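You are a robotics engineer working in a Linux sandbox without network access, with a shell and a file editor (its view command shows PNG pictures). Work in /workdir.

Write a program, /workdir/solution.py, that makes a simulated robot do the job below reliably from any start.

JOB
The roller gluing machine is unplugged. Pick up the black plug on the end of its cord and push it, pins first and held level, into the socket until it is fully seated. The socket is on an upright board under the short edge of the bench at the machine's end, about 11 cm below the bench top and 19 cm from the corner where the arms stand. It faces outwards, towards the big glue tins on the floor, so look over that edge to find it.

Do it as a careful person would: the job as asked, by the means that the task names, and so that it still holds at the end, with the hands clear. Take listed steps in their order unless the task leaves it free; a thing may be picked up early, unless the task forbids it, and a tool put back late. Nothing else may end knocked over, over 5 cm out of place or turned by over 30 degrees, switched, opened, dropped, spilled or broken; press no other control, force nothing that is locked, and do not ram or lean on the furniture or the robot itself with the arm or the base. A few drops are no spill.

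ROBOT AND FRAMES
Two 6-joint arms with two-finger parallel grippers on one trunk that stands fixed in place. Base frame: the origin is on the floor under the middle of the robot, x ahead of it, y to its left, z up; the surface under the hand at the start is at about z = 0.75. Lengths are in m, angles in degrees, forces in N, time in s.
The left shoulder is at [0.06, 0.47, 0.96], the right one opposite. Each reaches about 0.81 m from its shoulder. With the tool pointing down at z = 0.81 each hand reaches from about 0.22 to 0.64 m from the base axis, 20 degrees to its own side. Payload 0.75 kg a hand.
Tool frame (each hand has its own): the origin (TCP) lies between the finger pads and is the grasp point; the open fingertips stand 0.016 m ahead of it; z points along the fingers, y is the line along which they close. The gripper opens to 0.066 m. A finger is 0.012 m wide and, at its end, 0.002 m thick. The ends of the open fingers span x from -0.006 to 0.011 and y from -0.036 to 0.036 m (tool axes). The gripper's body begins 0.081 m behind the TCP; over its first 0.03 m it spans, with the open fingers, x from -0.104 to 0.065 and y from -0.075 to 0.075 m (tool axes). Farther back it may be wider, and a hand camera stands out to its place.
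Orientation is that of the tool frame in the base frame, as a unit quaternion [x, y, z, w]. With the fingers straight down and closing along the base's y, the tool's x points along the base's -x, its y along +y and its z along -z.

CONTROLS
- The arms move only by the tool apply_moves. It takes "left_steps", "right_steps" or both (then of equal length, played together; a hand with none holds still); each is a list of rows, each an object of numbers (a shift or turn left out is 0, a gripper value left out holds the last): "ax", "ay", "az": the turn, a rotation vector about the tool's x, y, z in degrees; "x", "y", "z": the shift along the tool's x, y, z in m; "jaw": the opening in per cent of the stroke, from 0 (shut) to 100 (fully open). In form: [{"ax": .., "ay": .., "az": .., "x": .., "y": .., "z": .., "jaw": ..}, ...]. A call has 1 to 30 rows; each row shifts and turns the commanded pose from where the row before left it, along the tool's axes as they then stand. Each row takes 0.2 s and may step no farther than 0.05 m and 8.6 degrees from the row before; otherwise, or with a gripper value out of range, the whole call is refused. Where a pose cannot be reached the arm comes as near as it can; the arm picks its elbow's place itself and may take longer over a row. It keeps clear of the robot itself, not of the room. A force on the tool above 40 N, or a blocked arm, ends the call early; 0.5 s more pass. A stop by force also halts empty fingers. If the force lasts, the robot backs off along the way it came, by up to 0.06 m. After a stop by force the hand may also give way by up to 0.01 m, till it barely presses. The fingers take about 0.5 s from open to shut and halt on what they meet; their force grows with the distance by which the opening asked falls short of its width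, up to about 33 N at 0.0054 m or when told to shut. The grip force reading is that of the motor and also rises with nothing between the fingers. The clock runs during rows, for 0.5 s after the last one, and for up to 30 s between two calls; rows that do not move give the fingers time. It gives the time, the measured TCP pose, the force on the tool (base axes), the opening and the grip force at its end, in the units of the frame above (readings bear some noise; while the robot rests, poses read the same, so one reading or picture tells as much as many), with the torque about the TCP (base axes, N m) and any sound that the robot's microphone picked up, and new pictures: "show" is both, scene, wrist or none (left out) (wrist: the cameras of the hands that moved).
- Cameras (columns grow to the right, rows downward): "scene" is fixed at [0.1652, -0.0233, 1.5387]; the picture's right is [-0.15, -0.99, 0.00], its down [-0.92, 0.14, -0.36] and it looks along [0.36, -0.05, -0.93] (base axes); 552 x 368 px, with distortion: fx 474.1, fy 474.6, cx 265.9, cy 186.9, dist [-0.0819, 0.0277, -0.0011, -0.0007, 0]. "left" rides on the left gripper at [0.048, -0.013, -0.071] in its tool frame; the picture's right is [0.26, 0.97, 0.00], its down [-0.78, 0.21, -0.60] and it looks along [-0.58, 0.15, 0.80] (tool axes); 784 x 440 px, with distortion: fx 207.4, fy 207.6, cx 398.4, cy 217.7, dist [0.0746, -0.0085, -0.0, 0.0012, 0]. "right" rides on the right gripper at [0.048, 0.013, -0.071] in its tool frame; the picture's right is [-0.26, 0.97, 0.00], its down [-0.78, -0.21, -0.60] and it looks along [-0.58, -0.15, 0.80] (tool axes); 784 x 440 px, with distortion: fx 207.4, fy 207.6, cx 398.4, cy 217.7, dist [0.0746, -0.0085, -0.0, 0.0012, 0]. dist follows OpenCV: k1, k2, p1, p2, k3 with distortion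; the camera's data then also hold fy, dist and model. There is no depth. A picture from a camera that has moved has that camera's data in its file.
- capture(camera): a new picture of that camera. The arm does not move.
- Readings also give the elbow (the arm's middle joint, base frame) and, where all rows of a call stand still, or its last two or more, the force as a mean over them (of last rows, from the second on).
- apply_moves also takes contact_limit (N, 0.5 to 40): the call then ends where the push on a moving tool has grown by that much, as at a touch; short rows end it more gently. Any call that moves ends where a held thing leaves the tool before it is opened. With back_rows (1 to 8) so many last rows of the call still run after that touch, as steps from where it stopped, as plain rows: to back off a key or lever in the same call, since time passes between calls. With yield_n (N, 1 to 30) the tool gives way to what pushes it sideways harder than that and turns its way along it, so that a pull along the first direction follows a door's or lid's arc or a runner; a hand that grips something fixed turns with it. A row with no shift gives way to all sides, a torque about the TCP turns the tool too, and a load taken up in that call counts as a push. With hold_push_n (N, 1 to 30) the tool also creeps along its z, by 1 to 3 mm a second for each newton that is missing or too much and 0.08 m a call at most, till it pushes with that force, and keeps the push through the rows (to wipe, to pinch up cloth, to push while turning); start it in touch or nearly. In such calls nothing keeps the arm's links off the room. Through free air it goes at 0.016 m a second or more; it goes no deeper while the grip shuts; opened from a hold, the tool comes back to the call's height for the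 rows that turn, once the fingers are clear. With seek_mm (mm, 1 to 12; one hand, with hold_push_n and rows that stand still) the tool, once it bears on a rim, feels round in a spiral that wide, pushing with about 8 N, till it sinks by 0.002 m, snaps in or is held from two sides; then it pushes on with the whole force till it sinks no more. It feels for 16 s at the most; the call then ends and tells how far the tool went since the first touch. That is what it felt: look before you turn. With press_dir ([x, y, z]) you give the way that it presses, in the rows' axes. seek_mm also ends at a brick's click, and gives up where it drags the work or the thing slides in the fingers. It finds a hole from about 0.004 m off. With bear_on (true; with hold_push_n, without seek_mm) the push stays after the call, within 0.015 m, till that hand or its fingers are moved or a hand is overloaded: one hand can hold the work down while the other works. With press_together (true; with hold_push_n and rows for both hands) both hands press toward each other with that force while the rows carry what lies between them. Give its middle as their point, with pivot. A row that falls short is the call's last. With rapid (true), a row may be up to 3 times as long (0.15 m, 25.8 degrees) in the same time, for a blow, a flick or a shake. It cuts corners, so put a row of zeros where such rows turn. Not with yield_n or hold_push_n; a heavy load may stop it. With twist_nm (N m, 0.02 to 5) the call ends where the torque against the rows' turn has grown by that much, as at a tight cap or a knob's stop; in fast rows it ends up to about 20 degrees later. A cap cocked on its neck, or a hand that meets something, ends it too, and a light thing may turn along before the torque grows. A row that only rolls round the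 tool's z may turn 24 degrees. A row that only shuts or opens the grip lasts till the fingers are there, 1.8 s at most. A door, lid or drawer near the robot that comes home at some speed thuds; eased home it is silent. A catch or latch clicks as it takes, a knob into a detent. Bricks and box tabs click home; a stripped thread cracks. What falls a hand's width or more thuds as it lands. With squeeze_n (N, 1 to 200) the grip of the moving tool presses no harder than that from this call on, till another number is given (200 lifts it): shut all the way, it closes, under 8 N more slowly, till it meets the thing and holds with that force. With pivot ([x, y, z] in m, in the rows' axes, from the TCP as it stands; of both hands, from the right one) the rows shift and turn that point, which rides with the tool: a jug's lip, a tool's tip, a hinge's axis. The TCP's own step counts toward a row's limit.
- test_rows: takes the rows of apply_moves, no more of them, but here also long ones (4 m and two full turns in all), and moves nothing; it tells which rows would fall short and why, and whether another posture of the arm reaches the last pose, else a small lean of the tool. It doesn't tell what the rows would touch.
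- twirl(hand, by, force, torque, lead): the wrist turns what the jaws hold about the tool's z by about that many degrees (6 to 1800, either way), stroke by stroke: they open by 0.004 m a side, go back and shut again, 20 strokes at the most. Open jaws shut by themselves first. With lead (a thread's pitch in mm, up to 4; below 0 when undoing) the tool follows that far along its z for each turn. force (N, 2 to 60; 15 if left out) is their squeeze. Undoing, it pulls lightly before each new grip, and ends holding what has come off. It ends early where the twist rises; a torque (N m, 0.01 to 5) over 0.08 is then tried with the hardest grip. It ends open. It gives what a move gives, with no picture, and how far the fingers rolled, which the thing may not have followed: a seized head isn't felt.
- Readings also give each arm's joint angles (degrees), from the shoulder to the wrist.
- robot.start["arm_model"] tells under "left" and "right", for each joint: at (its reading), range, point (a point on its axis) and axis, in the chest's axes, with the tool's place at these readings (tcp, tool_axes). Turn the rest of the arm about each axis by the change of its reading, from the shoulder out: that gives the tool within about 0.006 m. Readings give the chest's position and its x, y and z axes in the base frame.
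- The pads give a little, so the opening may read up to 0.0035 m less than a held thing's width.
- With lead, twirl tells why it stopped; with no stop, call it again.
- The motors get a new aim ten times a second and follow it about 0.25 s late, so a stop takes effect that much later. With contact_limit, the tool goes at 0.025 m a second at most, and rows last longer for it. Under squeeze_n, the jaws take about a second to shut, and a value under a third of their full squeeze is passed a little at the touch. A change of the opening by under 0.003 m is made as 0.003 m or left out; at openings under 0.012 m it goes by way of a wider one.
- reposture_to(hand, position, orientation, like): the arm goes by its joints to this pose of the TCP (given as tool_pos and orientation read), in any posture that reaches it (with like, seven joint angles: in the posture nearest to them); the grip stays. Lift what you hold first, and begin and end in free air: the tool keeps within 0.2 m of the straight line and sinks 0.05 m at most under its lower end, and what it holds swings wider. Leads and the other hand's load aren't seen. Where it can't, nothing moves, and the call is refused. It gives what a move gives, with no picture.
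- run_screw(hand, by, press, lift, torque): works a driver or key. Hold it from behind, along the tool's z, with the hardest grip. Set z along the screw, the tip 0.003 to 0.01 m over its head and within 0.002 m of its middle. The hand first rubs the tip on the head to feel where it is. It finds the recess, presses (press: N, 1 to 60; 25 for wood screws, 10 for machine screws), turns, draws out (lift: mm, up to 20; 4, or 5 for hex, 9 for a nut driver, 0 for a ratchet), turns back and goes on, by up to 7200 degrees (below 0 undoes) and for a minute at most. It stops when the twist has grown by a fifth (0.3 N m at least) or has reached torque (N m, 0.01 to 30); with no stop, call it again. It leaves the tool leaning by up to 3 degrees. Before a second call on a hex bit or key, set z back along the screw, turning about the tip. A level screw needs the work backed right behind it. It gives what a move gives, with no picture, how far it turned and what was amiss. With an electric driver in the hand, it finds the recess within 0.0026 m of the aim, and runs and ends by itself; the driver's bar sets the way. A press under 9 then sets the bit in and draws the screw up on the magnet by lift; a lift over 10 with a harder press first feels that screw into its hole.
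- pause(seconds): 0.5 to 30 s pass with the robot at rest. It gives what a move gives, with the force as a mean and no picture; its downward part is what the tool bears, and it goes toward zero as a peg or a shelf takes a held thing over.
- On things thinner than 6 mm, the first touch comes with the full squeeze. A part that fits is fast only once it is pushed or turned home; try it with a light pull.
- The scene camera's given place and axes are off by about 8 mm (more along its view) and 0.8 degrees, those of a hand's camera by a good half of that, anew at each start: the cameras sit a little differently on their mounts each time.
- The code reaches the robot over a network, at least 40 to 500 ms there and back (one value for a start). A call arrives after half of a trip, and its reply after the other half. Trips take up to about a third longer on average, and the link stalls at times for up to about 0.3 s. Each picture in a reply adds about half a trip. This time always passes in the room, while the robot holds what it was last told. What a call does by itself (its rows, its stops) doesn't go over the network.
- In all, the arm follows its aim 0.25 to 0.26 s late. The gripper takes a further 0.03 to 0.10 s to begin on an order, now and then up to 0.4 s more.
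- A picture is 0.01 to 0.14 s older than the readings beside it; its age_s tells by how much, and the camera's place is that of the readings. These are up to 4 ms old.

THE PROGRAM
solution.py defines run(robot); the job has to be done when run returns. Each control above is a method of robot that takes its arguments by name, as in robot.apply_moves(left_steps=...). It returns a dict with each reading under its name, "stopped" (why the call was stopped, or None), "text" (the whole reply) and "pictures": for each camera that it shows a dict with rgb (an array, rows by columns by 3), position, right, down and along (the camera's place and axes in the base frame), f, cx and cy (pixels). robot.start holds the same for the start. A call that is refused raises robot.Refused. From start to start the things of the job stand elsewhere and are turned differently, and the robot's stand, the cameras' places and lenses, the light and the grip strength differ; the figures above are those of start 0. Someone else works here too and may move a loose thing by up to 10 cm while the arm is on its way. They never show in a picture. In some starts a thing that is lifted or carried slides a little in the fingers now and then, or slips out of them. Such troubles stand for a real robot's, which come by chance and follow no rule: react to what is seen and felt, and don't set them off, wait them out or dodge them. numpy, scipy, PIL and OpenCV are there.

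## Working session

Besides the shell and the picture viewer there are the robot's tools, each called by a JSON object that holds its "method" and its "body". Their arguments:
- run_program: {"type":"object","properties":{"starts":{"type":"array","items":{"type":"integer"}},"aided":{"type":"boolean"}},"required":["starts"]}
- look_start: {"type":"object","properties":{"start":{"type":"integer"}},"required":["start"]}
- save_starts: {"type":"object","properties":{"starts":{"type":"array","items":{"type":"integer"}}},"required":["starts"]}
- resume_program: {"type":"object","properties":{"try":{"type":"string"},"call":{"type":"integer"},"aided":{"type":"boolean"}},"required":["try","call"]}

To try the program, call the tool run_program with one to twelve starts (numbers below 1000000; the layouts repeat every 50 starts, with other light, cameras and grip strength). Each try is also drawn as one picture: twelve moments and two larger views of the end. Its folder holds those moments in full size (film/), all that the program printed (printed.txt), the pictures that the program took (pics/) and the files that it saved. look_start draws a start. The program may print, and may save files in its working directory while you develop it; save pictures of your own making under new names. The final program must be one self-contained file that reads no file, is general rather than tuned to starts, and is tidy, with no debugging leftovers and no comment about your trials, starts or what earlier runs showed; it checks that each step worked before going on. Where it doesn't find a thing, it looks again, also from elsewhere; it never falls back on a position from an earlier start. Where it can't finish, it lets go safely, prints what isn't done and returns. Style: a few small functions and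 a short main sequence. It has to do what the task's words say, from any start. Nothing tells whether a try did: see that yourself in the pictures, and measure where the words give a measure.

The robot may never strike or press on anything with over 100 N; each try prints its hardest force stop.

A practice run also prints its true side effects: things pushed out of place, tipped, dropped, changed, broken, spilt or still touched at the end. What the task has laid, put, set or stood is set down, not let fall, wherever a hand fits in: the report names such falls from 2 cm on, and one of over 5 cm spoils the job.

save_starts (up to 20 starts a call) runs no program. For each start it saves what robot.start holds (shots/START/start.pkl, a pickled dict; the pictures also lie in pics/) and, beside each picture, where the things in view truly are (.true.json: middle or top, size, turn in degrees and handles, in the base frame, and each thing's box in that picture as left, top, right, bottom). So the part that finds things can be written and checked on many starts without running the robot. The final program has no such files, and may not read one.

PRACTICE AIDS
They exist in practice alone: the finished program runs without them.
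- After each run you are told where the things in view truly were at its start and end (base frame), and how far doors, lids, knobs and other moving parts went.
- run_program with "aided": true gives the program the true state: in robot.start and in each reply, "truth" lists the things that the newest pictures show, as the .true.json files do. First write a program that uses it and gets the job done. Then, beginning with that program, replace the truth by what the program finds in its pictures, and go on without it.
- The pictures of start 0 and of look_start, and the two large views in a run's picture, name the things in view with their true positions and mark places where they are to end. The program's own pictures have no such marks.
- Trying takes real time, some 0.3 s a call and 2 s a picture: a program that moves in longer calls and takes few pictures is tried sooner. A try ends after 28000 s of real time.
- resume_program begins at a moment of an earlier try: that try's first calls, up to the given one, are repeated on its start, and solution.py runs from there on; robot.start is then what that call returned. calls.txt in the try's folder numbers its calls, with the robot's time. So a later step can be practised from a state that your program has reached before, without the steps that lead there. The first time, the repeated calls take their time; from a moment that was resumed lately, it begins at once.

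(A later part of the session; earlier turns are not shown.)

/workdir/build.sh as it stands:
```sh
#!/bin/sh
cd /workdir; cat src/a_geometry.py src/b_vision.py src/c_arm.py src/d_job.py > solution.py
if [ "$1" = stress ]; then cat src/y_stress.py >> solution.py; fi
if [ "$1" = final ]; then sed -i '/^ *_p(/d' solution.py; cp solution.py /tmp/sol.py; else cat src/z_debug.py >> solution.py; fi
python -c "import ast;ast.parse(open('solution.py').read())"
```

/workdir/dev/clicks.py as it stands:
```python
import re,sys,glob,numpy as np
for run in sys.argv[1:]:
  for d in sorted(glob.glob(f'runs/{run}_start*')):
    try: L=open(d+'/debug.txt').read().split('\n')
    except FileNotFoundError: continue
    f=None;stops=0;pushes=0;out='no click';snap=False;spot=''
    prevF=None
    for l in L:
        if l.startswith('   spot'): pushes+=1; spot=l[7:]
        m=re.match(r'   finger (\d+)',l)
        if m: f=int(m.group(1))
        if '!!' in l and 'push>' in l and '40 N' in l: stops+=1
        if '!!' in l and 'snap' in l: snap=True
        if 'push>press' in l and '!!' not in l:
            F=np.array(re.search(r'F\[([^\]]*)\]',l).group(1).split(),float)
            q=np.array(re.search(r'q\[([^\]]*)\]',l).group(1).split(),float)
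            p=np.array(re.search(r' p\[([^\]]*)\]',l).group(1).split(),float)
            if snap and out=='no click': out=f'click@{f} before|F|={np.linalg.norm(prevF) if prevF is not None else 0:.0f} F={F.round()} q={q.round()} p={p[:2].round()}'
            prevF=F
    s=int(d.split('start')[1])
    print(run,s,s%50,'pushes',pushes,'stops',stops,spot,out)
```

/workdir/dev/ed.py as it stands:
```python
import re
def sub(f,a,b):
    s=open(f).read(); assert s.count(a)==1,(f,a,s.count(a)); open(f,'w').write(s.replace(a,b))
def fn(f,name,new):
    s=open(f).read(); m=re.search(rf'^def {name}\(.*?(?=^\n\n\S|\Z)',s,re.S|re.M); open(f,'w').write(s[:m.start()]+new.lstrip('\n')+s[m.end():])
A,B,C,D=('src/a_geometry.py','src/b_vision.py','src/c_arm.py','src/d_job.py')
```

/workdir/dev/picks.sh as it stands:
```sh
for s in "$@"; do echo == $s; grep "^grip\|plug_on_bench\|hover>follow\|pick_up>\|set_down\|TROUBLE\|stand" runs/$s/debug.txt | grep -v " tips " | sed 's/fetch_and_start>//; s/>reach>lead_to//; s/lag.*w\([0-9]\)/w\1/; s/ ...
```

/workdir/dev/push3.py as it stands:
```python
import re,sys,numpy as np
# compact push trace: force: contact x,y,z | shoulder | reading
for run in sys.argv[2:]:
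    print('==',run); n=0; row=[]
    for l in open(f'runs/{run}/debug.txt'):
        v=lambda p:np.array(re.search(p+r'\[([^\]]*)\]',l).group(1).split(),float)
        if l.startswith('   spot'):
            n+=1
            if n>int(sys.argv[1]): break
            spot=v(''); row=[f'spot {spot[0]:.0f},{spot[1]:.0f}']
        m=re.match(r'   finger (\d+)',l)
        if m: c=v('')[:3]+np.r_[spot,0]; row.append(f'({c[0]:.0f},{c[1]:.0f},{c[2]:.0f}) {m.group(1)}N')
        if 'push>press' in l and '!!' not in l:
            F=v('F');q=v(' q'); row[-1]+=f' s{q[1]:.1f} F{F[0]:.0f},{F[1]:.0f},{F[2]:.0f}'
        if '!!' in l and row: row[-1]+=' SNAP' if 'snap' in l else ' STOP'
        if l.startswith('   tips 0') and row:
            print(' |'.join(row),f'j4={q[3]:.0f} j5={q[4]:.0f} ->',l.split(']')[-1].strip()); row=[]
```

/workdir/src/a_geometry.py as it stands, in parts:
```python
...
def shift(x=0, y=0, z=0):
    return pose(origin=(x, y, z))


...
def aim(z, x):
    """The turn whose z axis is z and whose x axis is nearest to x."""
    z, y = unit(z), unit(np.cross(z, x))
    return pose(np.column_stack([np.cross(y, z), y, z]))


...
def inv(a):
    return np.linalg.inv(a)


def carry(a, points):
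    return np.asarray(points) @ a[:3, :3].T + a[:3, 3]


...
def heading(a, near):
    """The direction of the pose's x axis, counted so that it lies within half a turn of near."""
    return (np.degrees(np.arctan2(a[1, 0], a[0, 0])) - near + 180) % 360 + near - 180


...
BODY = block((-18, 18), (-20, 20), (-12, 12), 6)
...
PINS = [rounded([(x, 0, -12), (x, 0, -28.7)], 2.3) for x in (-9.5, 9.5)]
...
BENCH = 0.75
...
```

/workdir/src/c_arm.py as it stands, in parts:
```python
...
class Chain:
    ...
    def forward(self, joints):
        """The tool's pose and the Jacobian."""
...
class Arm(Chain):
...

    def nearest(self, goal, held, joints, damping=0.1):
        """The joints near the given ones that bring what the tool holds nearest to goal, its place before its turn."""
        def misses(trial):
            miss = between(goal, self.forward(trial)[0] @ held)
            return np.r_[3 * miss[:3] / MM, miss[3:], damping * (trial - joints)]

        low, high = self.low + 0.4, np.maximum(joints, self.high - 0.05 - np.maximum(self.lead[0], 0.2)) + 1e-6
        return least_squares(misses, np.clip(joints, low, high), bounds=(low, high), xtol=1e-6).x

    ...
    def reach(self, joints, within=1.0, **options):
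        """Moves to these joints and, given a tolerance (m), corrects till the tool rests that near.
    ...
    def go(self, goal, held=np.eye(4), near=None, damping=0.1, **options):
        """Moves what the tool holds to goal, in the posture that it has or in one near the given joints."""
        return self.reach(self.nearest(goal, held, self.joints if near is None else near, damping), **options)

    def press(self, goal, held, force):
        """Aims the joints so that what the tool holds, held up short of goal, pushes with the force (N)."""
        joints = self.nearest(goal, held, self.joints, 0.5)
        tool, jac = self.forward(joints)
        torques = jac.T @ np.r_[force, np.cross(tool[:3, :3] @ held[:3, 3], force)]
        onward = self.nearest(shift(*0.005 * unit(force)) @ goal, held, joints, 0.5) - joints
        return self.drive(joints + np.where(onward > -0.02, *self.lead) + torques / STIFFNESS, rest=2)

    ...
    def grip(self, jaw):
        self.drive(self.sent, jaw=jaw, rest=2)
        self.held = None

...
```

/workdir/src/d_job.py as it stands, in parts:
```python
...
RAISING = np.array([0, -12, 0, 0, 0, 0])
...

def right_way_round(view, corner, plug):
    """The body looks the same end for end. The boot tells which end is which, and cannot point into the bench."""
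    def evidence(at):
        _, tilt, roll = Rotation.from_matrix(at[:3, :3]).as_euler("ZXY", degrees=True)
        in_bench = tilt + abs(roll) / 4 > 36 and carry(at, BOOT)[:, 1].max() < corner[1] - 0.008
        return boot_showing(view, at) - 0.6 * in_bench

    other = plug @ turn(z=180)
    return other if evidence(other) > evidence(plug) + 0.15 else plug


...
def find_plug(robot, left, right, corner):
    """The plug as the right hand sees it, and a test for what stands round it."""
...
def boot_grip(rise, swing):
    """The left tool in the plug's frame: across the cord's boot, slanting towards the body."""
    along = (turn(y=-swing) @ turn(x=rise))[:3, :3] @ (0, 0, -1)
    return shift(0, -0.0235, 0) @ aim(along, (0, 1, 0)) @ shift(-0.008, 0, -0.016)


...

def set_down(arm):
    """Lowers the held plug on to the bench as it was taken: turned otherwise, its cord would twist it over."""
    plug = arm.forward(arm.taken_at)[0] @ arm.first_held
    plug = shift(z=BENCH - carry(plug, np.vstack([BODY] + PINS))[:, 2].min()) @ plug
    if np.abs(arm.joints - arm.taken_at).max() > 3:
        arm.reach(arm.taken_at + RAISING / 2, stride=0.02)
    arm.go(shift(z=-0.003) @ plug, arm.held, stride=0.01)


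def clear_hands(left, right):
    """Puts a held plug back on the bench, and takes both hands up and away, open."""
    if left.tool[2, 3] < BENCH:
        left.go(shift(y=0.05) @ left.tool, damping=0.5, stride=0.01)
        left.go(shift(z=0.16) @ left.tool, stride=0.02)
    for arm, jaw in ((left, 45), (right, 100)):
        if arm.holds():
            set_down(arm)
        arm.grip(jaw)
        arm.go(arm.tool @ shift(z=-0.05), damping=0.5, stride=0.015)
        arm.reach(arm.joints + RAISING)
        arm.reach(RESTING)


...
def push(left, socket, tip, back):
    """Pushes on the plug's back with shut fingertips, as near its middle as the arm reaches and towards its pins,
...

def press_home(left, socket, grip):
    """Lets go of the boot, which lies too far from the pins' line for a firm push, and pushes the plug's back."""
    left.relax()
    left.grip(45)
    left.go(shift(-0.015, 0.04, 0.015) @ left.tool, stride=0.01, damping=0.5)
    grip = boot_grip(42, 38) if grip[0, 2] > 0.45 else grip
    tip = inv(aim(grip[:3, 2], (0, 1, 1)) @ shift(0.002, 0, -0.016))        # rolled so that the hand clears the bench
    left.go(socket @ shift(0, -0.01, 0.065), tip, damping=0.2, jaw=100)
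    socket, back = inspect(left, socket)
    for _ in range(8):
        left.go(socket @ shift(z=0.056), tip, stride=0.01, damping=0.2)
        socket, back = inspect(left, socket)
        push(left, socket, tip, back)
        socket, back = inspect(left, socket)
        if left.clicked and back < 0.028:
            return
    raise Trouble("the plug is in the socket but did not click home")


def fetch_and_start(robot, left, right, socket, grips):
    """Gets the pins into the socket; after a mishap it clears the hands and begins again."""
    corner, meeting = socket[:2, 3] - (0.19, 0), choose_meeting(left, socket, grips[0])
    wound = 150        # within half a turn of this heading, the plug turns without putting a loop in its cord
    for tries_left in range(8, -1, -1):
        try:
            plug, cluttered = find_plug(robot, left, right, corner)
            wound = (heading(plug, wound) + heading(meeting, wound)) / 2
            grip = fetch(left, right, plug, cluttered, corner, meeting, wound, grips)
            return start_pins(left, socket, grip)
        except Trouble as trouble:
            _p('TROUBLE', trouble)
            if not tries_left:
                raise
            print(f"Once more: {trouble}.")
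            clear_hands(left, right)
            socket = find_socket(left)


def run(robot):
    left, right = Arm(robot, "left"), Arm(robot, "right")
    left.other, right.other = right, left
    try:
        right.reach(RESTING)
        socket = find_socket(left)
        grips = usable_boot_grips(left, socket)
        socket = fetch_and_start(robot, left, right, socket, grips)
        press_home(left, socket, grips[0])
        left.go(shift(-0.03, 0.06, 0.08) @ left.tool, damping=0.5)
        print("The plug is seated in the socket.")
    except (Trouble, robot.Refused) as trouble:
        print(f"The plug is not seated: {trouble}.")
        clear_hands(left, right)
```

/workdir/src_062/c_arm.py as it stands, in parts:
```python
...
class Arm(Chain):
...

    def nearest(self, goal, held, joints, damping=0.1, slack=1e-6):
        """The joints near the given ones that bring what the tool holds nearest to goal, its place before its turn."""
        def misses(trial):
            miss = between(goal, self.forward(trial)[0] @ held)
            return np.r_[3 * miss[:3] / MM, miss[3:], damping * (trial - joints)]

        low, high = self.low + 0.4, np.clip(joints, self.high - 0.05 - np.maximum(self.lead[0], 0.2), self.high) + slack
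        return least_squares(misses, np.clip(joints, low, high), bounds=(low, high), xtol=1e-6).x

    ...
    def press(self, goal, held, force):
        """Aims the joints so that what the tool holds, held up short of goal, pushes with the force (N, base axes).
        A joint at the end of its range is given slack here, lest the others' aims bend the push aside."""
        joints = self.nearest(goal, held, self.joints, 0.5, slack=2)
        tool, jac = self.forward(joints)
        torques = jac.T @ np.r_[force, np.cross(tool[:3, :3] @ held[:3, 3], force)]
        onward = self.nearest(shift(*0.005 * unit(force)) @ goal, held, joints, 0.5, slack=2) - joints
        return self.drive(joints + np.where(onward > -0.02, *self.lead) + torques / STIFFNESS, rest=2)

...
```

```bash
cd /workdir && cp -r src src_068 && python - <<'E'
exec(open('dev/ed.py').read())
sub(C,'def nearest(self, goal, held, joints, damping=0.1):','def nearest(self, goal, held, joints, damping=0.1, slack=1e-6):')
sub(C,'''        low, high = self.low + 0.4, np.maximum(joints, self.high - 0.05 - np.maximum(self.lead[0], 0.2)) + 1e-6
''','''        low, high = self.low + 0.4, np.maximum(joints, self.high - 0.05 - np.maximum(self.lead[0], 0.2)) + slack
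''')
sub(C,'''pushes with the force (N)."""
''','''pushes with the force (N).
        Each joint's friction is allowed for in the way that it would turn if the thing gave way, its range aside."""
''')
sub(C,'@ goal, held, joints, 0.5) - joints','@ goal, held, joints, 0.5, slack=2) - joints')
fn(D,'set_down','''
def set_down(arm, corner):
    """Lowers the held plug on to the bench, clear of its edges and turned as it was taken:
    turned otherwise, its cord would twist it over."""
    plug = arm.forward(arm.taken_at)[0] @ arm.first_held
    x, y = corner + (0.07, -0.05) - plug[:2, 3]
    plug = shift(max(x, 0), min(y, 0), BENCH - carry(plug, np.vstack([BODY] + PINS))[:, 2].min()) @ plug
    if np.abs(arm.joints - arm.taken_at).max() > 3 or max(x, -y) > 0:
        arm.reach(arm.taken_at + RAISING / 2, stride=0.02)
    arm.go(shift(z=-0.003) @ plug, arm.held, stride=0.01)
''')
sub(D,'def clear_hands(left, right):','def clear_hands(left, right, socket):')
sub(D,'            set_down(arm)\n','            set_down(arm, bench_corner(socket))\n')
sub(D,'''def right_way_round(''','''def bench_corner(socket):
    return socket[:2, 3] - (0.19, 0)


def right_way_round(''')
sub(D,'corner, meeting = socket[:2, 3] - (0.19, 0), choose','corner, meeting = bench_corner(socket), choose')
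sub(D,'''        try:
            plug, cluttered = find_plug(robot, left, right, corner)
            wound = (heading(plug, wound) + heading(meeting, wound)) / 2
''','''        plug, cluttered = find_plug(robot, left, right, corner)
        wound = (heading(plug, wound) + heading(meeting, wound)) / 2
        try:
''')
sub(D,'''            clear_hands(left, right)
            socket''','''            clear_hands(left, right, socket)
            socket''')
sub(D,'''    left.other, right.other = right, left
''','''    left.other, right.other, socket = right, left, None
''')
sub(D,'''{trouble}.")
        clear_hands(left, right)''','''{trouble}.")
        clear_hands(left, right, socket)''')
E
./build.sh; awk 'length>120' src/[a-d]_*.py; diff -r src src_068
```

```text
diff -r src/c_arm.py src_068/c_arm.py
95c95
<     def nearest(self, goal, held, joints, damping=0.1, slack=1e-6):
---
>     def nearest(self, goal, held, joints, damping=0.1):
101c101
<         low, high = self.low + 0.4, np.maximum(joints, self.high - 0.05 - np.maximum(self.lead[0], 0.2)) + slack
---
>         low, high = self.low + 0.4, np.maximum(joints, self.high - 0.05 - np.maximum(self.lead[0], 0.2)) + 1e-6
155,156c155
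<         """Aims the joints so that what the tool holds, held up short of goal, pushes with the force (N).
<         Each joint's friction is allowed for in the way that it would turn if the thing gave way, its range aside."""
---
>         """Aims the joints so that what the tool holds, held up short of goal, pushes with the force (N)."""
160c159
<         onward = self.nearest(shift(*0.005 * unit(force)) @ goal, held, joints, 0.5, slack=2) - joints
---
>         onward = self.nearest(shift(*0.005 * unit(force)) @ goal, held, joints, 0.5) - joints
diff -r src/d_job.py src_068/d_job.py
29,32d28
< def bench_corner(socket):
<     return socket[:2, 3] - (0.19, 0)
< 
< 
273,275c269,270
< def set_down(arm, corner):
<     """Lowers the held plug on to the bench, clear of its edges and turned as it was taken:
<     turned otherwise, its cord would twist it over."""
---
> def set_down(arm):
>     """Lowers the held plug on to the bench as it was taken: turned otherwise, its cord would twist it over."""
277,279c272,273
<     x, y = corner + (0.07, -0.05) - plug[:2, 3]
<     plug = shift(max(x, 0), min(y, 0), BENCH - carry(plug, np.vstack([BODY] + PINS))[:, 2].min()) @ plug
<     if np.abs(arm.joints - arm.taken_at).max() > 3 or max(x, -y) > 0:
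---
>     plug = shift(z=BENCH - carry(plug, np.vstack([BODY] + PINS))[:, 2].min()) @ plug
>     if np.abs(arm.joints - arm.taken_at).max() > 3:
284c278
< def clear_hands(left, right, socket):
---
> def clear_hands(left, right):
291c285
<             set_down(arm, bench_corner(socket))
---
>             set_down(arm)
464c458
<     corner, meeting = bench_corner(socket), choose_meeting(left, socket, grips[0])
---
>     corner, meeting = socket[:2, 3] - (0.19, 0), choose_meeting(left, socket, grips[0])
467,468d460
<         plug, cluttered = find_plug(robot, left, right, corner)
<         wound = (heading(plug, wound) + heading(meeting, wound)) / 2
469a462,463
>             plug, cluttered = find_plug(robot, left, right, corner)
>             wound = (heading(plug, wound) + heading(meeting, wound)) / 2
477c471
<             clear_hands(left, right, socket)
---
>             clear_hands(left, right)
483c477
<     left.other, right.other, socket = right, left, None
---
>     left.other, right.other = right, left
494c488
<         clear_hands(left, right, socket)
---
>         clear_hands(left, right)
```

{"method": "run_program", "body": {"starts": [309,359,409,459,329,509], "aided": true}}

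```text
start 309: the program ran to its end; ended at 210 s after 120 calls; force stops 0; side effects: none; picture: runs/069_start309/film.png
truly, at the start (base frame, m): roller gluing machine plug middle [0.523, -0.136, 0.771], turned -85.0 degrees; socket middle [0.53, -0.052, 0.64], turned -180.0 degrees; wooden mallet middle [0.794, -0.366, 0.804], turned 151.0 degrees
truly, at the end (base frame, m): roller gluing machine plug middle [0.53, -0.037, 0.64], turned 2.0 degrees; socket middle [0.53, -0.052, 0.64], turned -180.0 degrees; roller gluing machine cord middle [0.662, -0.025, 0.681]; tangle of rubber bands middle [0.715, -0.17, 0.769], turned 105.0 degrees; white work tray middle [0.665, -0.435, 0.765], turned 90.0 degrees; rubber band tin middle [0.766, -0.245, 0.769], turned 105.0 degrees; wooden mallet middle [0.794, -0.366, 0.804], turned 151.0 degrees; batch card middle [0.652, -0.62, 0.759], turned 99.0 degrees; glued block of batch cards middle [0.648, -0.625, 0.755], turned 92.0 degrees
The plug is seated in the socket.

start 359: the program ran to its end; ended at 167 s after 103 calls; force stops 0; side effects: none; picture: runs/069_start359/film.png
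truly, at the start (base frame, m): roller gluing machine plug middle [0.523, -0.136, 0.771], turned -85.0 degrees; socket middle [0.53, -0.052, 0.64], turned -180.0 degrees
truly, at the end (base frame, m): roller gluing machine plug middle [0.53, -0.037, 0.64], turned 2.0 degrees; socket middle [0.53, -0.052, 0.64], turned -180.0 degrees; roller gluing machine cord middle [0.661, -0.026, 0.685]; tangle of rubber bands middle [0.715, -0.17, 0.769], turned 105.0 degrees; tangle of rubber bands middle [0.773, -0.155, 0.769], turned 105.0 degrees; white work tray middle [0.665, -0.435, 0.765], turned 90.0 degrees; tangle of rubber bands middle [0.737, -0.254, 0.769], turned 105.0 degrees; rubber band tin middle [0.766, -0.245, 0.769], turned 105.0 degrees; wooden mallet middle [0.794, -0.366, 0.804], turned 151.0 degrees; batch card middle [0.652, -0.62, 0.759], turned 99.0 degrees; glued block of batch cards middle [0.648, -0.625, 0.755], turned 92.0 degrees; tangle of rubber bands middle [0.795, -0.237, 0.769], turned 105.0 degrees
The plug is seated in the socket.

start 409: the program ran to its end; ended at 146 s after 89 calls; force stops 0; side effects: none; picture: runs/069_start409/film.png
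truly, at the start (base frame, m): roller gluing machine plug middle [0.523, -0.136, 0.771], turned -85.0 degrees; socket middle [0.53, -0.052, 0.64], turned -180.0 degrees; wooden mallet middle [0.794, -0.366, 0.804], turned 151.0 degrees; tangle of rubber bands middle [0.715, -0.17, 0.769], turned 105.0 degrees; tangle of rubber bands middle [0.737, -0.254, 0.769], turned 105.0 degrees
truly, at the end (base frame, m): roller gluing machine plug middle [0.53, -0.038, 0.64], turned 1.0 degrees; socket middle [0.53, -0.052, 0.64], turned -180.0 degrees; roller gluing machine cord middle [0.662, -0.026, 0.661]; white work tray middle [0.665, -0.435, 0.765], turned 90.0 degrees; rubber band tin middle [0.766, -0.245, 0.769], turned 105.0 degrees; wooden mallet middle [0.794, -0.366, 0.804], turned 151.0 degrees; batch card middle [0.652, -0.62, 0.759], turned 99.0 degrees; glued block of batch cards middle [0.648, -0.625, 0.755], turned 92.0 degrees
The plug is seated in the socket.

start 459: the program ran to its end; ended at 207 s after 149 calls; force stops 3, the hardest at 40 N; side effects: none; picture: runs/069_start459/film.png
truly, at the start (base frame, m): roller gluing machine plug middle [0.523, -0.136, 0.771], turned -85.0 degrees; socket middle [0.53, -0.052, 0.64], turned -180.0 degrees; wooden mallet middle [0.794, -0.366, 0.804], turned 151.0 degrees; white work tray middle [0.665, -0.435, 0.765], turned 90.0 degrees; tangle of rubber bands middle [0.737, -0.254, 0.769], turned 105.0 degrees; tangle of rubber bands middle [0.759, -0.335, 0.769], turned 105.0 degrees; tangle of rubber bands middle [0.715, -0.17, 0.769], turned 105.0 degrees; rubber band tin middle [0.766, -0.245, 0.769], turned 105.0 degrees; glue pot lid middle [0.82, -0.459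, 0.834], turned 90.0 degrees; batch card middle [0.652, -0.62, 0.759], turned 99.0 degrees; glued block of batch cards middle [0.648, -0.625, 0.755], turned 92.0 degrees
truly, at the end (base frame, m): roller gluing machine plug middle [0.53, -0.037, 0.64], turned 2.0 degrees; socket middle [0.53, -0.052, 0.64], turned -180.0 degrees; roller gluing machine cord middle [0.664, -0.025, 0.668]; white work tray middle [0.665, -0.435, 0.765], turned 90.0 degrees; rubber band tin middle [0.766, -0.245, 0.769], turned 105.0 degrees; wooden mallet middle [0.794, -0.366, 0.804], turned 151.0 degrees; batch card middle [0.652, -0.62, 0.759], turned 99.0 degrees; glued block of batch cards middle [0.648, -0.625, 0.755], turned 92.0 degrees
The plug is seated in the socket.

start 329: the program ran to its end; ended at 168 s after 105 calls; force stops 0; side effects: none; picture: runs/069_start329/film.png
truly, at the start (base frame, m): roller gluing machine plug middle [0.557, -0.243, 0.771], turned 115.0 degrees; socket middle [0.53, -0.052, 0.64], turned -180.0 degrees; wooden mallet middle [0.794, -0.366, 0.804], turned 151.0 degrees; white work tray middle [0.665, -0.435, 0.765], turned 90.0 degrees
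truly, at the end (base frame, m): roller gluing machine plug middle [0.53, -0.037, 0.64], turned 1.0 degrees; socket middle [0.53, -0.052, 0.64], turned -180.0 degrees; tangle of rubber bands middle [0.715, -0.17, 0.769], turned 105.0 degrees; roller gluing machine cord middle [0.752, -0.039, 0.579]; tangle of rubber bands middle [0.773, -0.155, 0.769], turned 105.0 degrees; tangle of rubber bands middle [0.737, -0.254, 0.769], turned 105.0 degrees; white work tray middle [0.665, -0.435, 0.765], turned 90.0 degrees; rubber band tin middle [0.766, -0.245, 0.769], turned 105.0 degrees; wooden mallet middle [0.794, -0.366, 0.804], turned 151.0 degrees; batch card middle [0.652, -0.62, 0.759], turned 99.0 degrees; glued block of batch cards middle [0.648, -0.625, 0.755], turned 92.0 degrees
The plug is seated in the socket.

start 509: the program ran to its end; ended at 140 s after 94 calls; force stops 0; side effects: none; picture: runs/069_start509/film.png
truly, at the start (base frame, m): roller gluing machine plug middle [0.523, -0.135, 0.771], turned -85.0 degrees; socket middle [0.53, -0.052, 0.64], turned -180.0 degrees; wooden mallet middle [0.795, -0.366, 0.804], turned 151.0 degrees
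truly, at the end (base frame, m): roller gluing machine plug middle [0.53, -0.038, 0.64], turned 0.0 degrees; socket middle [0.53, -0.052, 0.64], turned -180.0 degrees; roller gluing machine cord middle [0.664, -0.026, 0.66]; tangle of rubber bands middle [0.715, -0.17, 0.769], turned 105.0 degrees; tangle of rubber bands middle [0.773, -0.155, 0.769], turned 105.0 degrees; white work tray middle [0.665, -0.435, 0.765], turned 90.0 degrees; rubber band tin middle [0.766, -0.244, 0.769], turned 105.0 degrees; wooden mallet middle [0.795, -0.366, 0.804], turned 151.0 degrees; batch card middle [0.652, -0.62, 0.759], turned 99.0 degrees; glued block of batch cards middle [0.648, -0.625, 0.755], turned 92.0 degrees
The plug is seated in the socket.
```

```bash
cd /workdir && python dev/clicks.py 069; grep -n '!!\|TROUBLE' runs/069_start459/debug.txt | cut -c1-220; python dev/push3.py 4 069_start459
```

```text
069 309 9 pushes 3 stops 0  [-4.  -8.3] click@26 before|F|=30 F=[-4. 23. 20.] q=[  46.   71.   63.   73.    6. -111.] p=[502. -17.]
069 329 29 pushes 2 stops 0  [-3.6 -5.2] click@30 before|F|=27 F=[-10.  16.  16.] q=[ 45.  70.  64.  32.   2. -59.] p=[526.   0.]
069 359 9 pushes 1 stops 0  [-4.  -5.4] click@26 before|F|=30 F=[-7. 23. 17.] q=[ 46.  71.  62.  40.   6. -77.] p=[504. -16.]
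069 409 9 pushes 1 stops 0  [-4.  -5.8] click@26 before|F|=30 F=[-12.  24.  16.] q=[ 46.  71.  62.  33.   6. -70.] p=[506. -15.]
069 459 9 pushes 4 stops 3  [ -4. -10.] click@22 before|F|=35 F=[ 1. 24.  9.] q=[ 46.  70.  66. -28.  -2.  -9.] p=[510.  -7.]
069 509 9 pushes 1 stops 0  [-3.7 -5. ] click@28 before|F|=28 F=[-4. 25. 18.] q=[ 46.  71.  61.  52.   7. -89.] p=[510. -17.]
160:  !! 87 press_home>push>press>drive stopped in row 3 (left hand): the force on the tool passed its limit at 40 N (the readings are from after the stop); the commanded pose is now the measured one None []
192:  !! 107 press_home>push>press>drive stopped in row 2 (left hand): the force on the tool passed its limit at 40 N (the readings are from after the stop); the commanded pose is now the measured one None []
224:  !! 127 press_home>push>press>drive stopped in row 2 (left hand): the force on the tool passed its limit at 40 N (the readings are from after the stop); the commanded pose is now the measured one None []
250:  !! 144 press_home>push>press>drive None snap []
== 069_start459
spot -4,-8 |(-5,-10,37) 6N s69.7 F-5,19,12 |(-5,-8,37) 12N s70.0 F-3,19,11 |(-6,-7,35) 17N s70.3 F-2,25,14 |(-6,-6,34) 20N s70.5 F-2,30,15 |(-5,-7,32) 22N STOP s70.3 F-1,37,18 j4=-40 j5=-4 -> T-15/91
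spot -4,-9 |(-6,-12,33) 6N s69.7 F-2,13,12 |(-4,-13,32) 12N s69.8 F-1,17,12 |(-5,-12,32) 17N s70.1 F-0,18,10 |(-4,-12,30) 20N s70.3 F0,30,16 |(-4,-12,30) 22N s70.3 F-1,30,16 |(-4,-12,30) 24N s70.5 F2,21,7 |(-3,-14,26) 26N s70.5 F0,33,12 |(-3,-14,26) 28N STOP s70.3 F-1,5,4 j4=-35 j5=-4 -> T-17/90
spot -4,-10 |(-1,-14,34) 6N s69.9 F0,3,2 |(-0,-16,31) 12N s70.1 F2,7,2 |(-0,-16,29) 17N s70.1 F0,22,9 |(-1,-16,29) 20N s70.2 F-0,23,9 |(-1,-16,28) 22N s70.2 F-1,31,12 |(-2,-16,28) 24N s70.3 F-0,29,11 |(-2,-16,26) 26N s70.2 F-0,35,13 |(-2,-16,27) 28N STOP s70.2 F3,-2,-1 j4=-26 j5=-4 -> T-18/91
spot -4,-10 |(-5,-15,31) 6N s69.6 F-0,8,7 |(-2,-16,32) 12N s69.7 F-0,18,10 |(-4,-14,31) 17N s70.0 F1,14,6 |(-3,-14,29) 20N s69.9 F-1,32,15 |(-4,-14,30) 22N SNAP s70.2 F1,24,9 j4=-28 j5=-2 -> T-18/90
```

```bash
cd /workdir && for s in 459 409 309 329; do echo == $s; grep -E '^  c[0-9]+ .*(press_home|start_pins)' runs/069_start$s/debug.txt | grep -v 'push>press>' | sed -E 's/fetch_and_start>//; s/>reach>lead_to//; s/ lag\[[^]]*\]//; s/ +/ /g' | cut -c1-130 | awk '/press_home/{n++} n<9' | tail -16; done
```

```text
== 459
 c58 start_pins>slide_in>urge>press left p[517.8 -12.2 675.2] q[46.6 68.1 63.3 -2.6 4.3 -8.7] w9.6 F[-11.9 18.2 8.8] {'rest': 2}
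 c60 start_pins>slide_in>urge>press left p[518.5 -13.7 675.1] q[46.7 68.4 62.4 -4.2 5.1 -6.6] w9.6 F[-12.5 21.9 9.3] {'rest': 2}
 c62 start_pins>slide_in>urge>press left p[518.1 -16.4 674.1] q[46.8 68.9 62.2 -1.7 4.2 -7.2] w9.6 F[-12.7 17.9 12.6] {'rest': 2}
 c64 start_pins>slide_in>urge>press left p[518.6 -17. 673.9] q[46.8 69. 61.9 -2.3 4.2 -5.9] w9.6 F[-14.7 22.9 15.6] {'rest': 2}
 c66 start_pins>slide_in>urge>press left p[518.3 -18.6 674. ] q[ 46.8 69.2 61.8 2.6 3.8 -10.7] w9.6 F[-12.4 18.8 14.3] {'rest': 2}
 c68 start_pins>slide_in>urge>press left p[518.5 -18.9 674. ] q[ 46.8 69.2 61.8 3.9 3.4 -12.1] w9.6 F[-8.6 17.5 13.6] {'rest': 2}
 c70 start_pins>slide_in>urge>press left p[518.5 -19.5 674.1] q[46.9 69.3 61.9 1.6 3.1 -9.7] w9.6 F[-1.9 11.9 10.3] {'rest': 2}
 c72 start_pins>slide_in>urge>press left p[518.3 -19.6 674. ] q[46.9 69.2 62.3 1.9 2.1 -9.8] w9.6 F[5.3 6. 7.2] {'rest': 2}
 c74 press_home>relax left p[518. -20. 673.8] q[47. 69.3 62.3 -2. 1.9 -5.5] w9.6 F[-5.1 3. -1.6] {'rest': 1}
 c75 press_home>grip left p[520.2 -18. 673.9] q[46.7 69.3 62.2 1.6 2.2 -9.2] w29.5 F[ 0.1 1.2 -2.6] {'jaw': 45, 'rest': 2}
 c76 press_home>go left p[506.4 18.4 692.1] q[ 45.3 60.8 75.6 11.4 0.2 -19.7] w29.8 F[ 13.2 -11.9 -12.8] {'stride': 0.01}
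 c77 press_home>go left p[521.9 28. 658.5] q[ 43.5 66.7 72.2 -10.6 -4.9 -27.8] w65.7 F[-9. 10.6 10.5] {'jaw': 100}
 c79 press_home>go left p[514.4 17.7 643.5] q[ 44.6 69.4 68.9 -17.5 -2.7 -21.4] w65.7 F[-6.7 14.3 11.5] {'stride': 0.01}
 c81 press_home>push>grip left p[515.6 17.4 643.4] q[ 44.6 69.6 68.4 -18.2 -2.3 -20.6] w0.0 F[-2.9 6. 7.1] {'jaw': 0, 'rest': 2}
 c82 press_home>push>go left p[507.4 -0.3 650.9] q[ 46.3 69.4 67.1 -18. -1.3 -19.5] w0.0 F[-5.6 13.1 10.4] {'stride': 0.01}
 c83 press_home>push>press left p[507.4 0.2 648.5] q[ 46.2 69.7 66.8 -24.1 -1.3 -13.3] w0.0 F[-4.6 19. 11.5] {'rest': 2}
== 409
 c49 start_pins>line_up>go left p[514.4 -13.1 678.1] q[ 43.2 68. 65.3 91.8 11.9 -107.4] w9.7 F[-6.7 8.3 11. ] {'stride': 0.01}
 c51 start_pins>line_up>go left p[514.3 -13.1 678. ] q[ 43.2 68. 65.3 91.2 11.8 -107. ] w9.7 F[-7.4 9.1 11.1] {'stride': 0.01}
 c53 start_pins>line_up>go left p[515. -13.9 679.1] q[ 43.3 68. 64.9 88.7 11.7 -104.6] w9.7 F[-7. 8.7 11.1] {'stride': 0.01}
 c55 start_pins>line_up>go left p[516. -16.1 679.4] q[ 43.3 68.4 64. 86.6 12. -102.4] w9.7 F[-7.4 8.2 11.6] {'stride': 0.01}
 c57 start_pins>slide_in>urge>press left p[515.1 -18.9 678.9] q[ 43.7 68.6 63.5 85.3 11.2 -100.9] w9.7 F[-4.4 8.9 10. ] {'rest': 2
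 c59 start_pins>slide_in>urge>press left p[515.3 -21.1 678.6] q[ 44. 68.9 62.9 84.5 10.8 -99.5] w9.7 F[-4.1 12.4 15.9] {'rest': 2}
 c61 start_pins>slide_in>urge>press left p[515.1 -22.9 678.5] q[ 44.3 69.1 62.5 82.3 10.3 -97. ] w9.7 F[-4. 14.1 17.3] {'rest': 2}
 c63 start_pins>slide_in>urge>press left p[515. -24.5 678.6] q[ 44.6 69.2 62.1 79.4 9.7 -94. ] w9.7 F[-3.2 15.3 17.3] {'rest': 2}
 c65 press_home>relax left p[515.1 -24.1 678.3] q[ 44.6 69.2 61.9 76.1 9.7 -90.4] w9.7 F[-7.1 8.4 6.6] {'rest': 1}
 c66 press_home>grip left p[518.1 -23.7 680. ] q[ 44.4 69.2 61.3 72.9 9.7 -87.4] w29.4 F[-4.3 6.5 5.2] {'jaw': 45, 'rest': 2}
 c67 press_home>go left p[503.8 15. 697.1] q[ 42.4 60.7 74. 70.5 11.2 -86.4] w29.7 F[ 9.4 -9.2 -16.8] {'stride': 0.01}
 c68 press_home>go left p[522. 22.1 662.4] q[ 41.4 67.1 67.6 65. 9.7 -104.8] w65.7 F[-8.2 4.8 12.6] {'jaw': 100}
 c70 press_home>go left p[506.7 12.8 648.4] q[ 43.6 68.5 67.9 70.5 7. -109.7] w65.7 F[-5.1 4.4 12.9] {'stride': 0.01}
 c72 press_home>push>grip left p[506.1 12.3 647.5] q[ 43.7 68.6 67.7 67.5 6.9 -107. ] w0.0 F[-4. 3.7 10.1] {'jaw': 0, 'rest': 2}
 c73 press_home>push>go left p[505.1 -3.6 651.5] q[ 45.8 69.4 65.9 69.7 3.4 -106.6] w0.0 F[-4. 4. 13.3] {'stride': 0.01}
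 c74 press_home>push>go left p[509. -3.8 653.5] q[ 45.4 69.6 65.2 66.8 3.9 -104. ] w0.0 F[ 0.2 -1.8 -9.5] {'stride': 0.01}
== 309
 c44 start_pins>line_up>go left p[519.8 -17.2 680.9] q[ 44.5 68.3 65.5 117.9 8. -129.1] w9.7 F[-5.4 10.8 12.5] {'stride': 0.01}
 c46 start_pins>slide_in>urge>press left p[519.3 -19.3 681.6] q[ 44.8 68.3 65.1 116.2 7.6 -127.5] w9.7 F[-2.4 9.7 10.5] {'rest': 2
 c48 start_pins>slide_in>urge>press left p[519.1 -19.7 681.1] q[ 44.6 68.5 64.6 109.1 7.8 -120.1] w9.7 F[-2.5 12.3 14.9] {'rest': 
 c50 start_pins>slide_in>urge>press left p[519.4 -20.1 680.8] q[ 44.6 68.6 64.4 108.3 7.9 -119.4] w9.7 F[-1. 13.3 15.9] {'rest': 2
 c52 start_pins>slide_in>urge>press left p[518.9 -20.9 680.8] q[ 44.8 68.6 64.1 104.7 7.5 -115.8] w9.7 F[ 0.3 14.6 16.7] {'rest': 
 c54 start_pins>slide_in>urge>press left p[518.8 -21.4 680.6] q[ 44.8 68.7 63.9 102.7 7.4 -113.7] w9.7 F[ 1.6 14.6 17. ] {'rest': 
 c56 start_pins>slide_in>urge>press left p[518.9 -21.6 680.6] q[ 44.9 68.7 63.8 102.5 7.1 -113.4] w9.7 F[ 2.2 15.3 17. ] {'rest': 
 c58 start_pins>slide_in>urge>press left p[518.4 -23.2 680.8] q[ 45. 68.8 63.5 100.8 7.1 -111.9] w9.7 F[ 2.2 16.3 17.1] {'rest': 2
 c60 press_home>relax left p[518.9 -22.9 681. ] q[ 45. 68.8 63.4 98.1 6.9 -109.3] w9.7 F[-2.2 1. 0. ] {'rest': 1}
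 c61 press_home>grip left p[521. -21.9 682. ] q[ 44.9 68.8 63.5 102.3 6.8 -112.9] w29.6 F[ 0.9 0.3 -1.1] {'jaw': 45, 'rest': 2}
 c62 press_home>go left p[506. 18. 698.8] q[ 42.6 60.2 76.9 104. 9.1 -116.4] w29.6 F[ 6.2 -8.4 -15.7] {'stride': 0.01}
 c63 press_home>go left p[524.2 23.6 662.9] q[ 40.3 67.3 69.3 94.1 11.5 -135.2] w65.7 F[-6.3 5.2 12.3] {'jaw': 100}
 c65 press_home>go left p[511.5 10.6 648.7] q[ 42.1 69.5 67.6 97.3 10.9 -138. ] w65.7 F[-5.7 6.8 12.1] {'stride': 0.01}
 c67 press_home>push>grip left p[510.6 10.3 647.7] q[ 42.2 69.6 67.4 94.9 10.8 -135.5] w0.0 F[-5.3 6.9 11.1] {'jaw': 0, 'rest': 2}
 c68 press_home>push>go left p[509.7 -5.4 653.8] q[ 44.9 69.9 65.4 93.7 5.6 -132. ] w0.0 F[-3.4 8.4 13. ] {'stride': 0.01}
 c69 press_home>push>go left p[508.1 -6.4 653.1] q[ 45. 69.9 65.4 93.3 5.5 -131.6] w0.0 F[ 4.9 -4.6 -19.6] {'stride': 0.01}
== 329
 c50 start_pins>line_up>go left p[533.5 0.5 684.6] q[ 43.6 67. 64.6 56.6 4.7 -57.2] w9.6 F[-8.5 3. 12.2] {'stride': 0.01}
 c52 start_pins>slide_in>urge>press left p[533.3 0.1 684.7] q[ 43.7 67. 64.6 55.2 4.5 -55.3] w9.6 F[-3.3 4.6 8.9] {'rest': 2}
 c54 start_pins>slide_in>urge>press left p[531.7 -3. 685.4] q[ 44.1 67. 64.5 54.9 4.1 -55.2] w9.6 F[-0.6 3.1 5. ] {'rest': 2}
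 c56 start_pins>slide_in>urge>press left p[531.6 -3.2 685.1] q[ 44.1 67.1 64.4 54.1 4.1 -53.9] w9.6 F[-2.6 5.7 13.3] {'rest': 2}
 c58 start_pins>slide_in>urge>press left p[531.3 -3.8 685.1] q[ 44.2 67.1 64.4 54.6 3.9 -54.3] w9.6 F[-3.8 8. 16.4] {'rest': 2}
 c60 start_pins>slide_in>urge>press left p[531.4 -4.4 684.9] q[ 44.3 67.2 64.3 55.4 3.7 -54.8] w9.6 F[-1.8 7.5 17.4] {'rest': 2}
 c62 start_pins>slide_in>urge>press left p[531.5 -5.6 684.7] q[ 44.4 67.4 64. 56.7 3.6 -56.3] w9.6 F[-0.4 8.9 16.9] {'rest': 2}
 c64 start_pins>slide_in>urge>press left p[531.6 -7. 684.7] q[ 44.5 67.6 63.6 53.7 3.5 -53.4] w9.6 F[-3.3 10.5 20.7] {'rest': 2}
 c66 press_home>relax left p[531.9 -7.5 685. ] q[ 44.5 67.7 63.5 54.8 3.6 -54.4] w9.6 F[ 2.6 -1. -4.9] {'rest': 1}
 c67 press_home>grip left p[532.1 -7.7 685.2] q[ 44.5 67.7 63.5 57.4 3.6 -57.1] w29.8 F[ 1.6 -0.9 -3.9] {'jaw': 45, 'rest': 2}
 c68 press_home>go left p[518.1 30.7 703.2] q[ 42.8 59.2 76.1 58.4 4. -59.2] w29.8 F[ 8.3 -5.9 -15.7] {'stride': 0.01}
 c69 press_home>go left p[526.1 38. 662.2] q[ 42.1 65.5 71. 45.2 3.2 -72.8] w65.6 F[-8.5 2.5 12.2] {'jaw': 100}
 c71 press_home>go left p[528.7 30. 654.2] q[ 42.3 67.9 67.6 42.6 4.1 -70.8] w65.6 F[-8.7 1.8 12.7] {'stride': 0.01}
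 c73 press_home>push>grip left p[528.1 27.8 653.3] q[ 42.4 68.3 67.3 50.8 4.2 -79.2] w0.0 F[-4.7 1.3 9. ] {'jaw': 0, 'rest': 2}
 c74 press_home>push>go left p[527.4 12.8 656.1] q[ 43.4 69.4 64.7 49. 4.2 -76.7] w0.0 F[-6.7 3.8 12.9] {'stride': 0.01}
 c75 press_home>push>press left p[526.3 9.3 657.4] q[ 43.8 69.4 64.5 50. 3.8 -77.5] w0.0 F[-3. 4.7 9.1] {'rest': 2}
```

```bash
cd /workdir && python - <<'E'
exec(open('dev/ed.py').read())
sub(D,'''def press_home(left, socket, grip):''','''def fingertips(grip):
    """The shut fingertips in the tool's frame, with the socket's axes in a push. The hand points as it did in the grip,
    but not too far sideways, and is rolled so that it clears the bench."""
    along = min(grip[:3, 2], boot_grip(42, 38)[:3, 2], key=lambda way: way[0])
    return inv(aim(along, (0, 1, 1)) @ shift(0.002, 0, -0.016))


def press_home(left, socket, tip):''')
sub(D,'''    grip = boot_grip(42, 38) if grip[0, 2] > 0.45 else grip
    tip = inv(aim(grip[:3, 2], (0, 1, 1)) @ shift(0.002, 0, -0.016))        # rolled so that the hand clears the bench
''','')
sub(D,'press_home(left, socket, grips[0])','press_home(left, socket, fingertips(grips[0]))')
E
./build.sh; awk 'length>120' src/[a-d]_*.py; cp -r src src_069
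```

```text
(no output)
```

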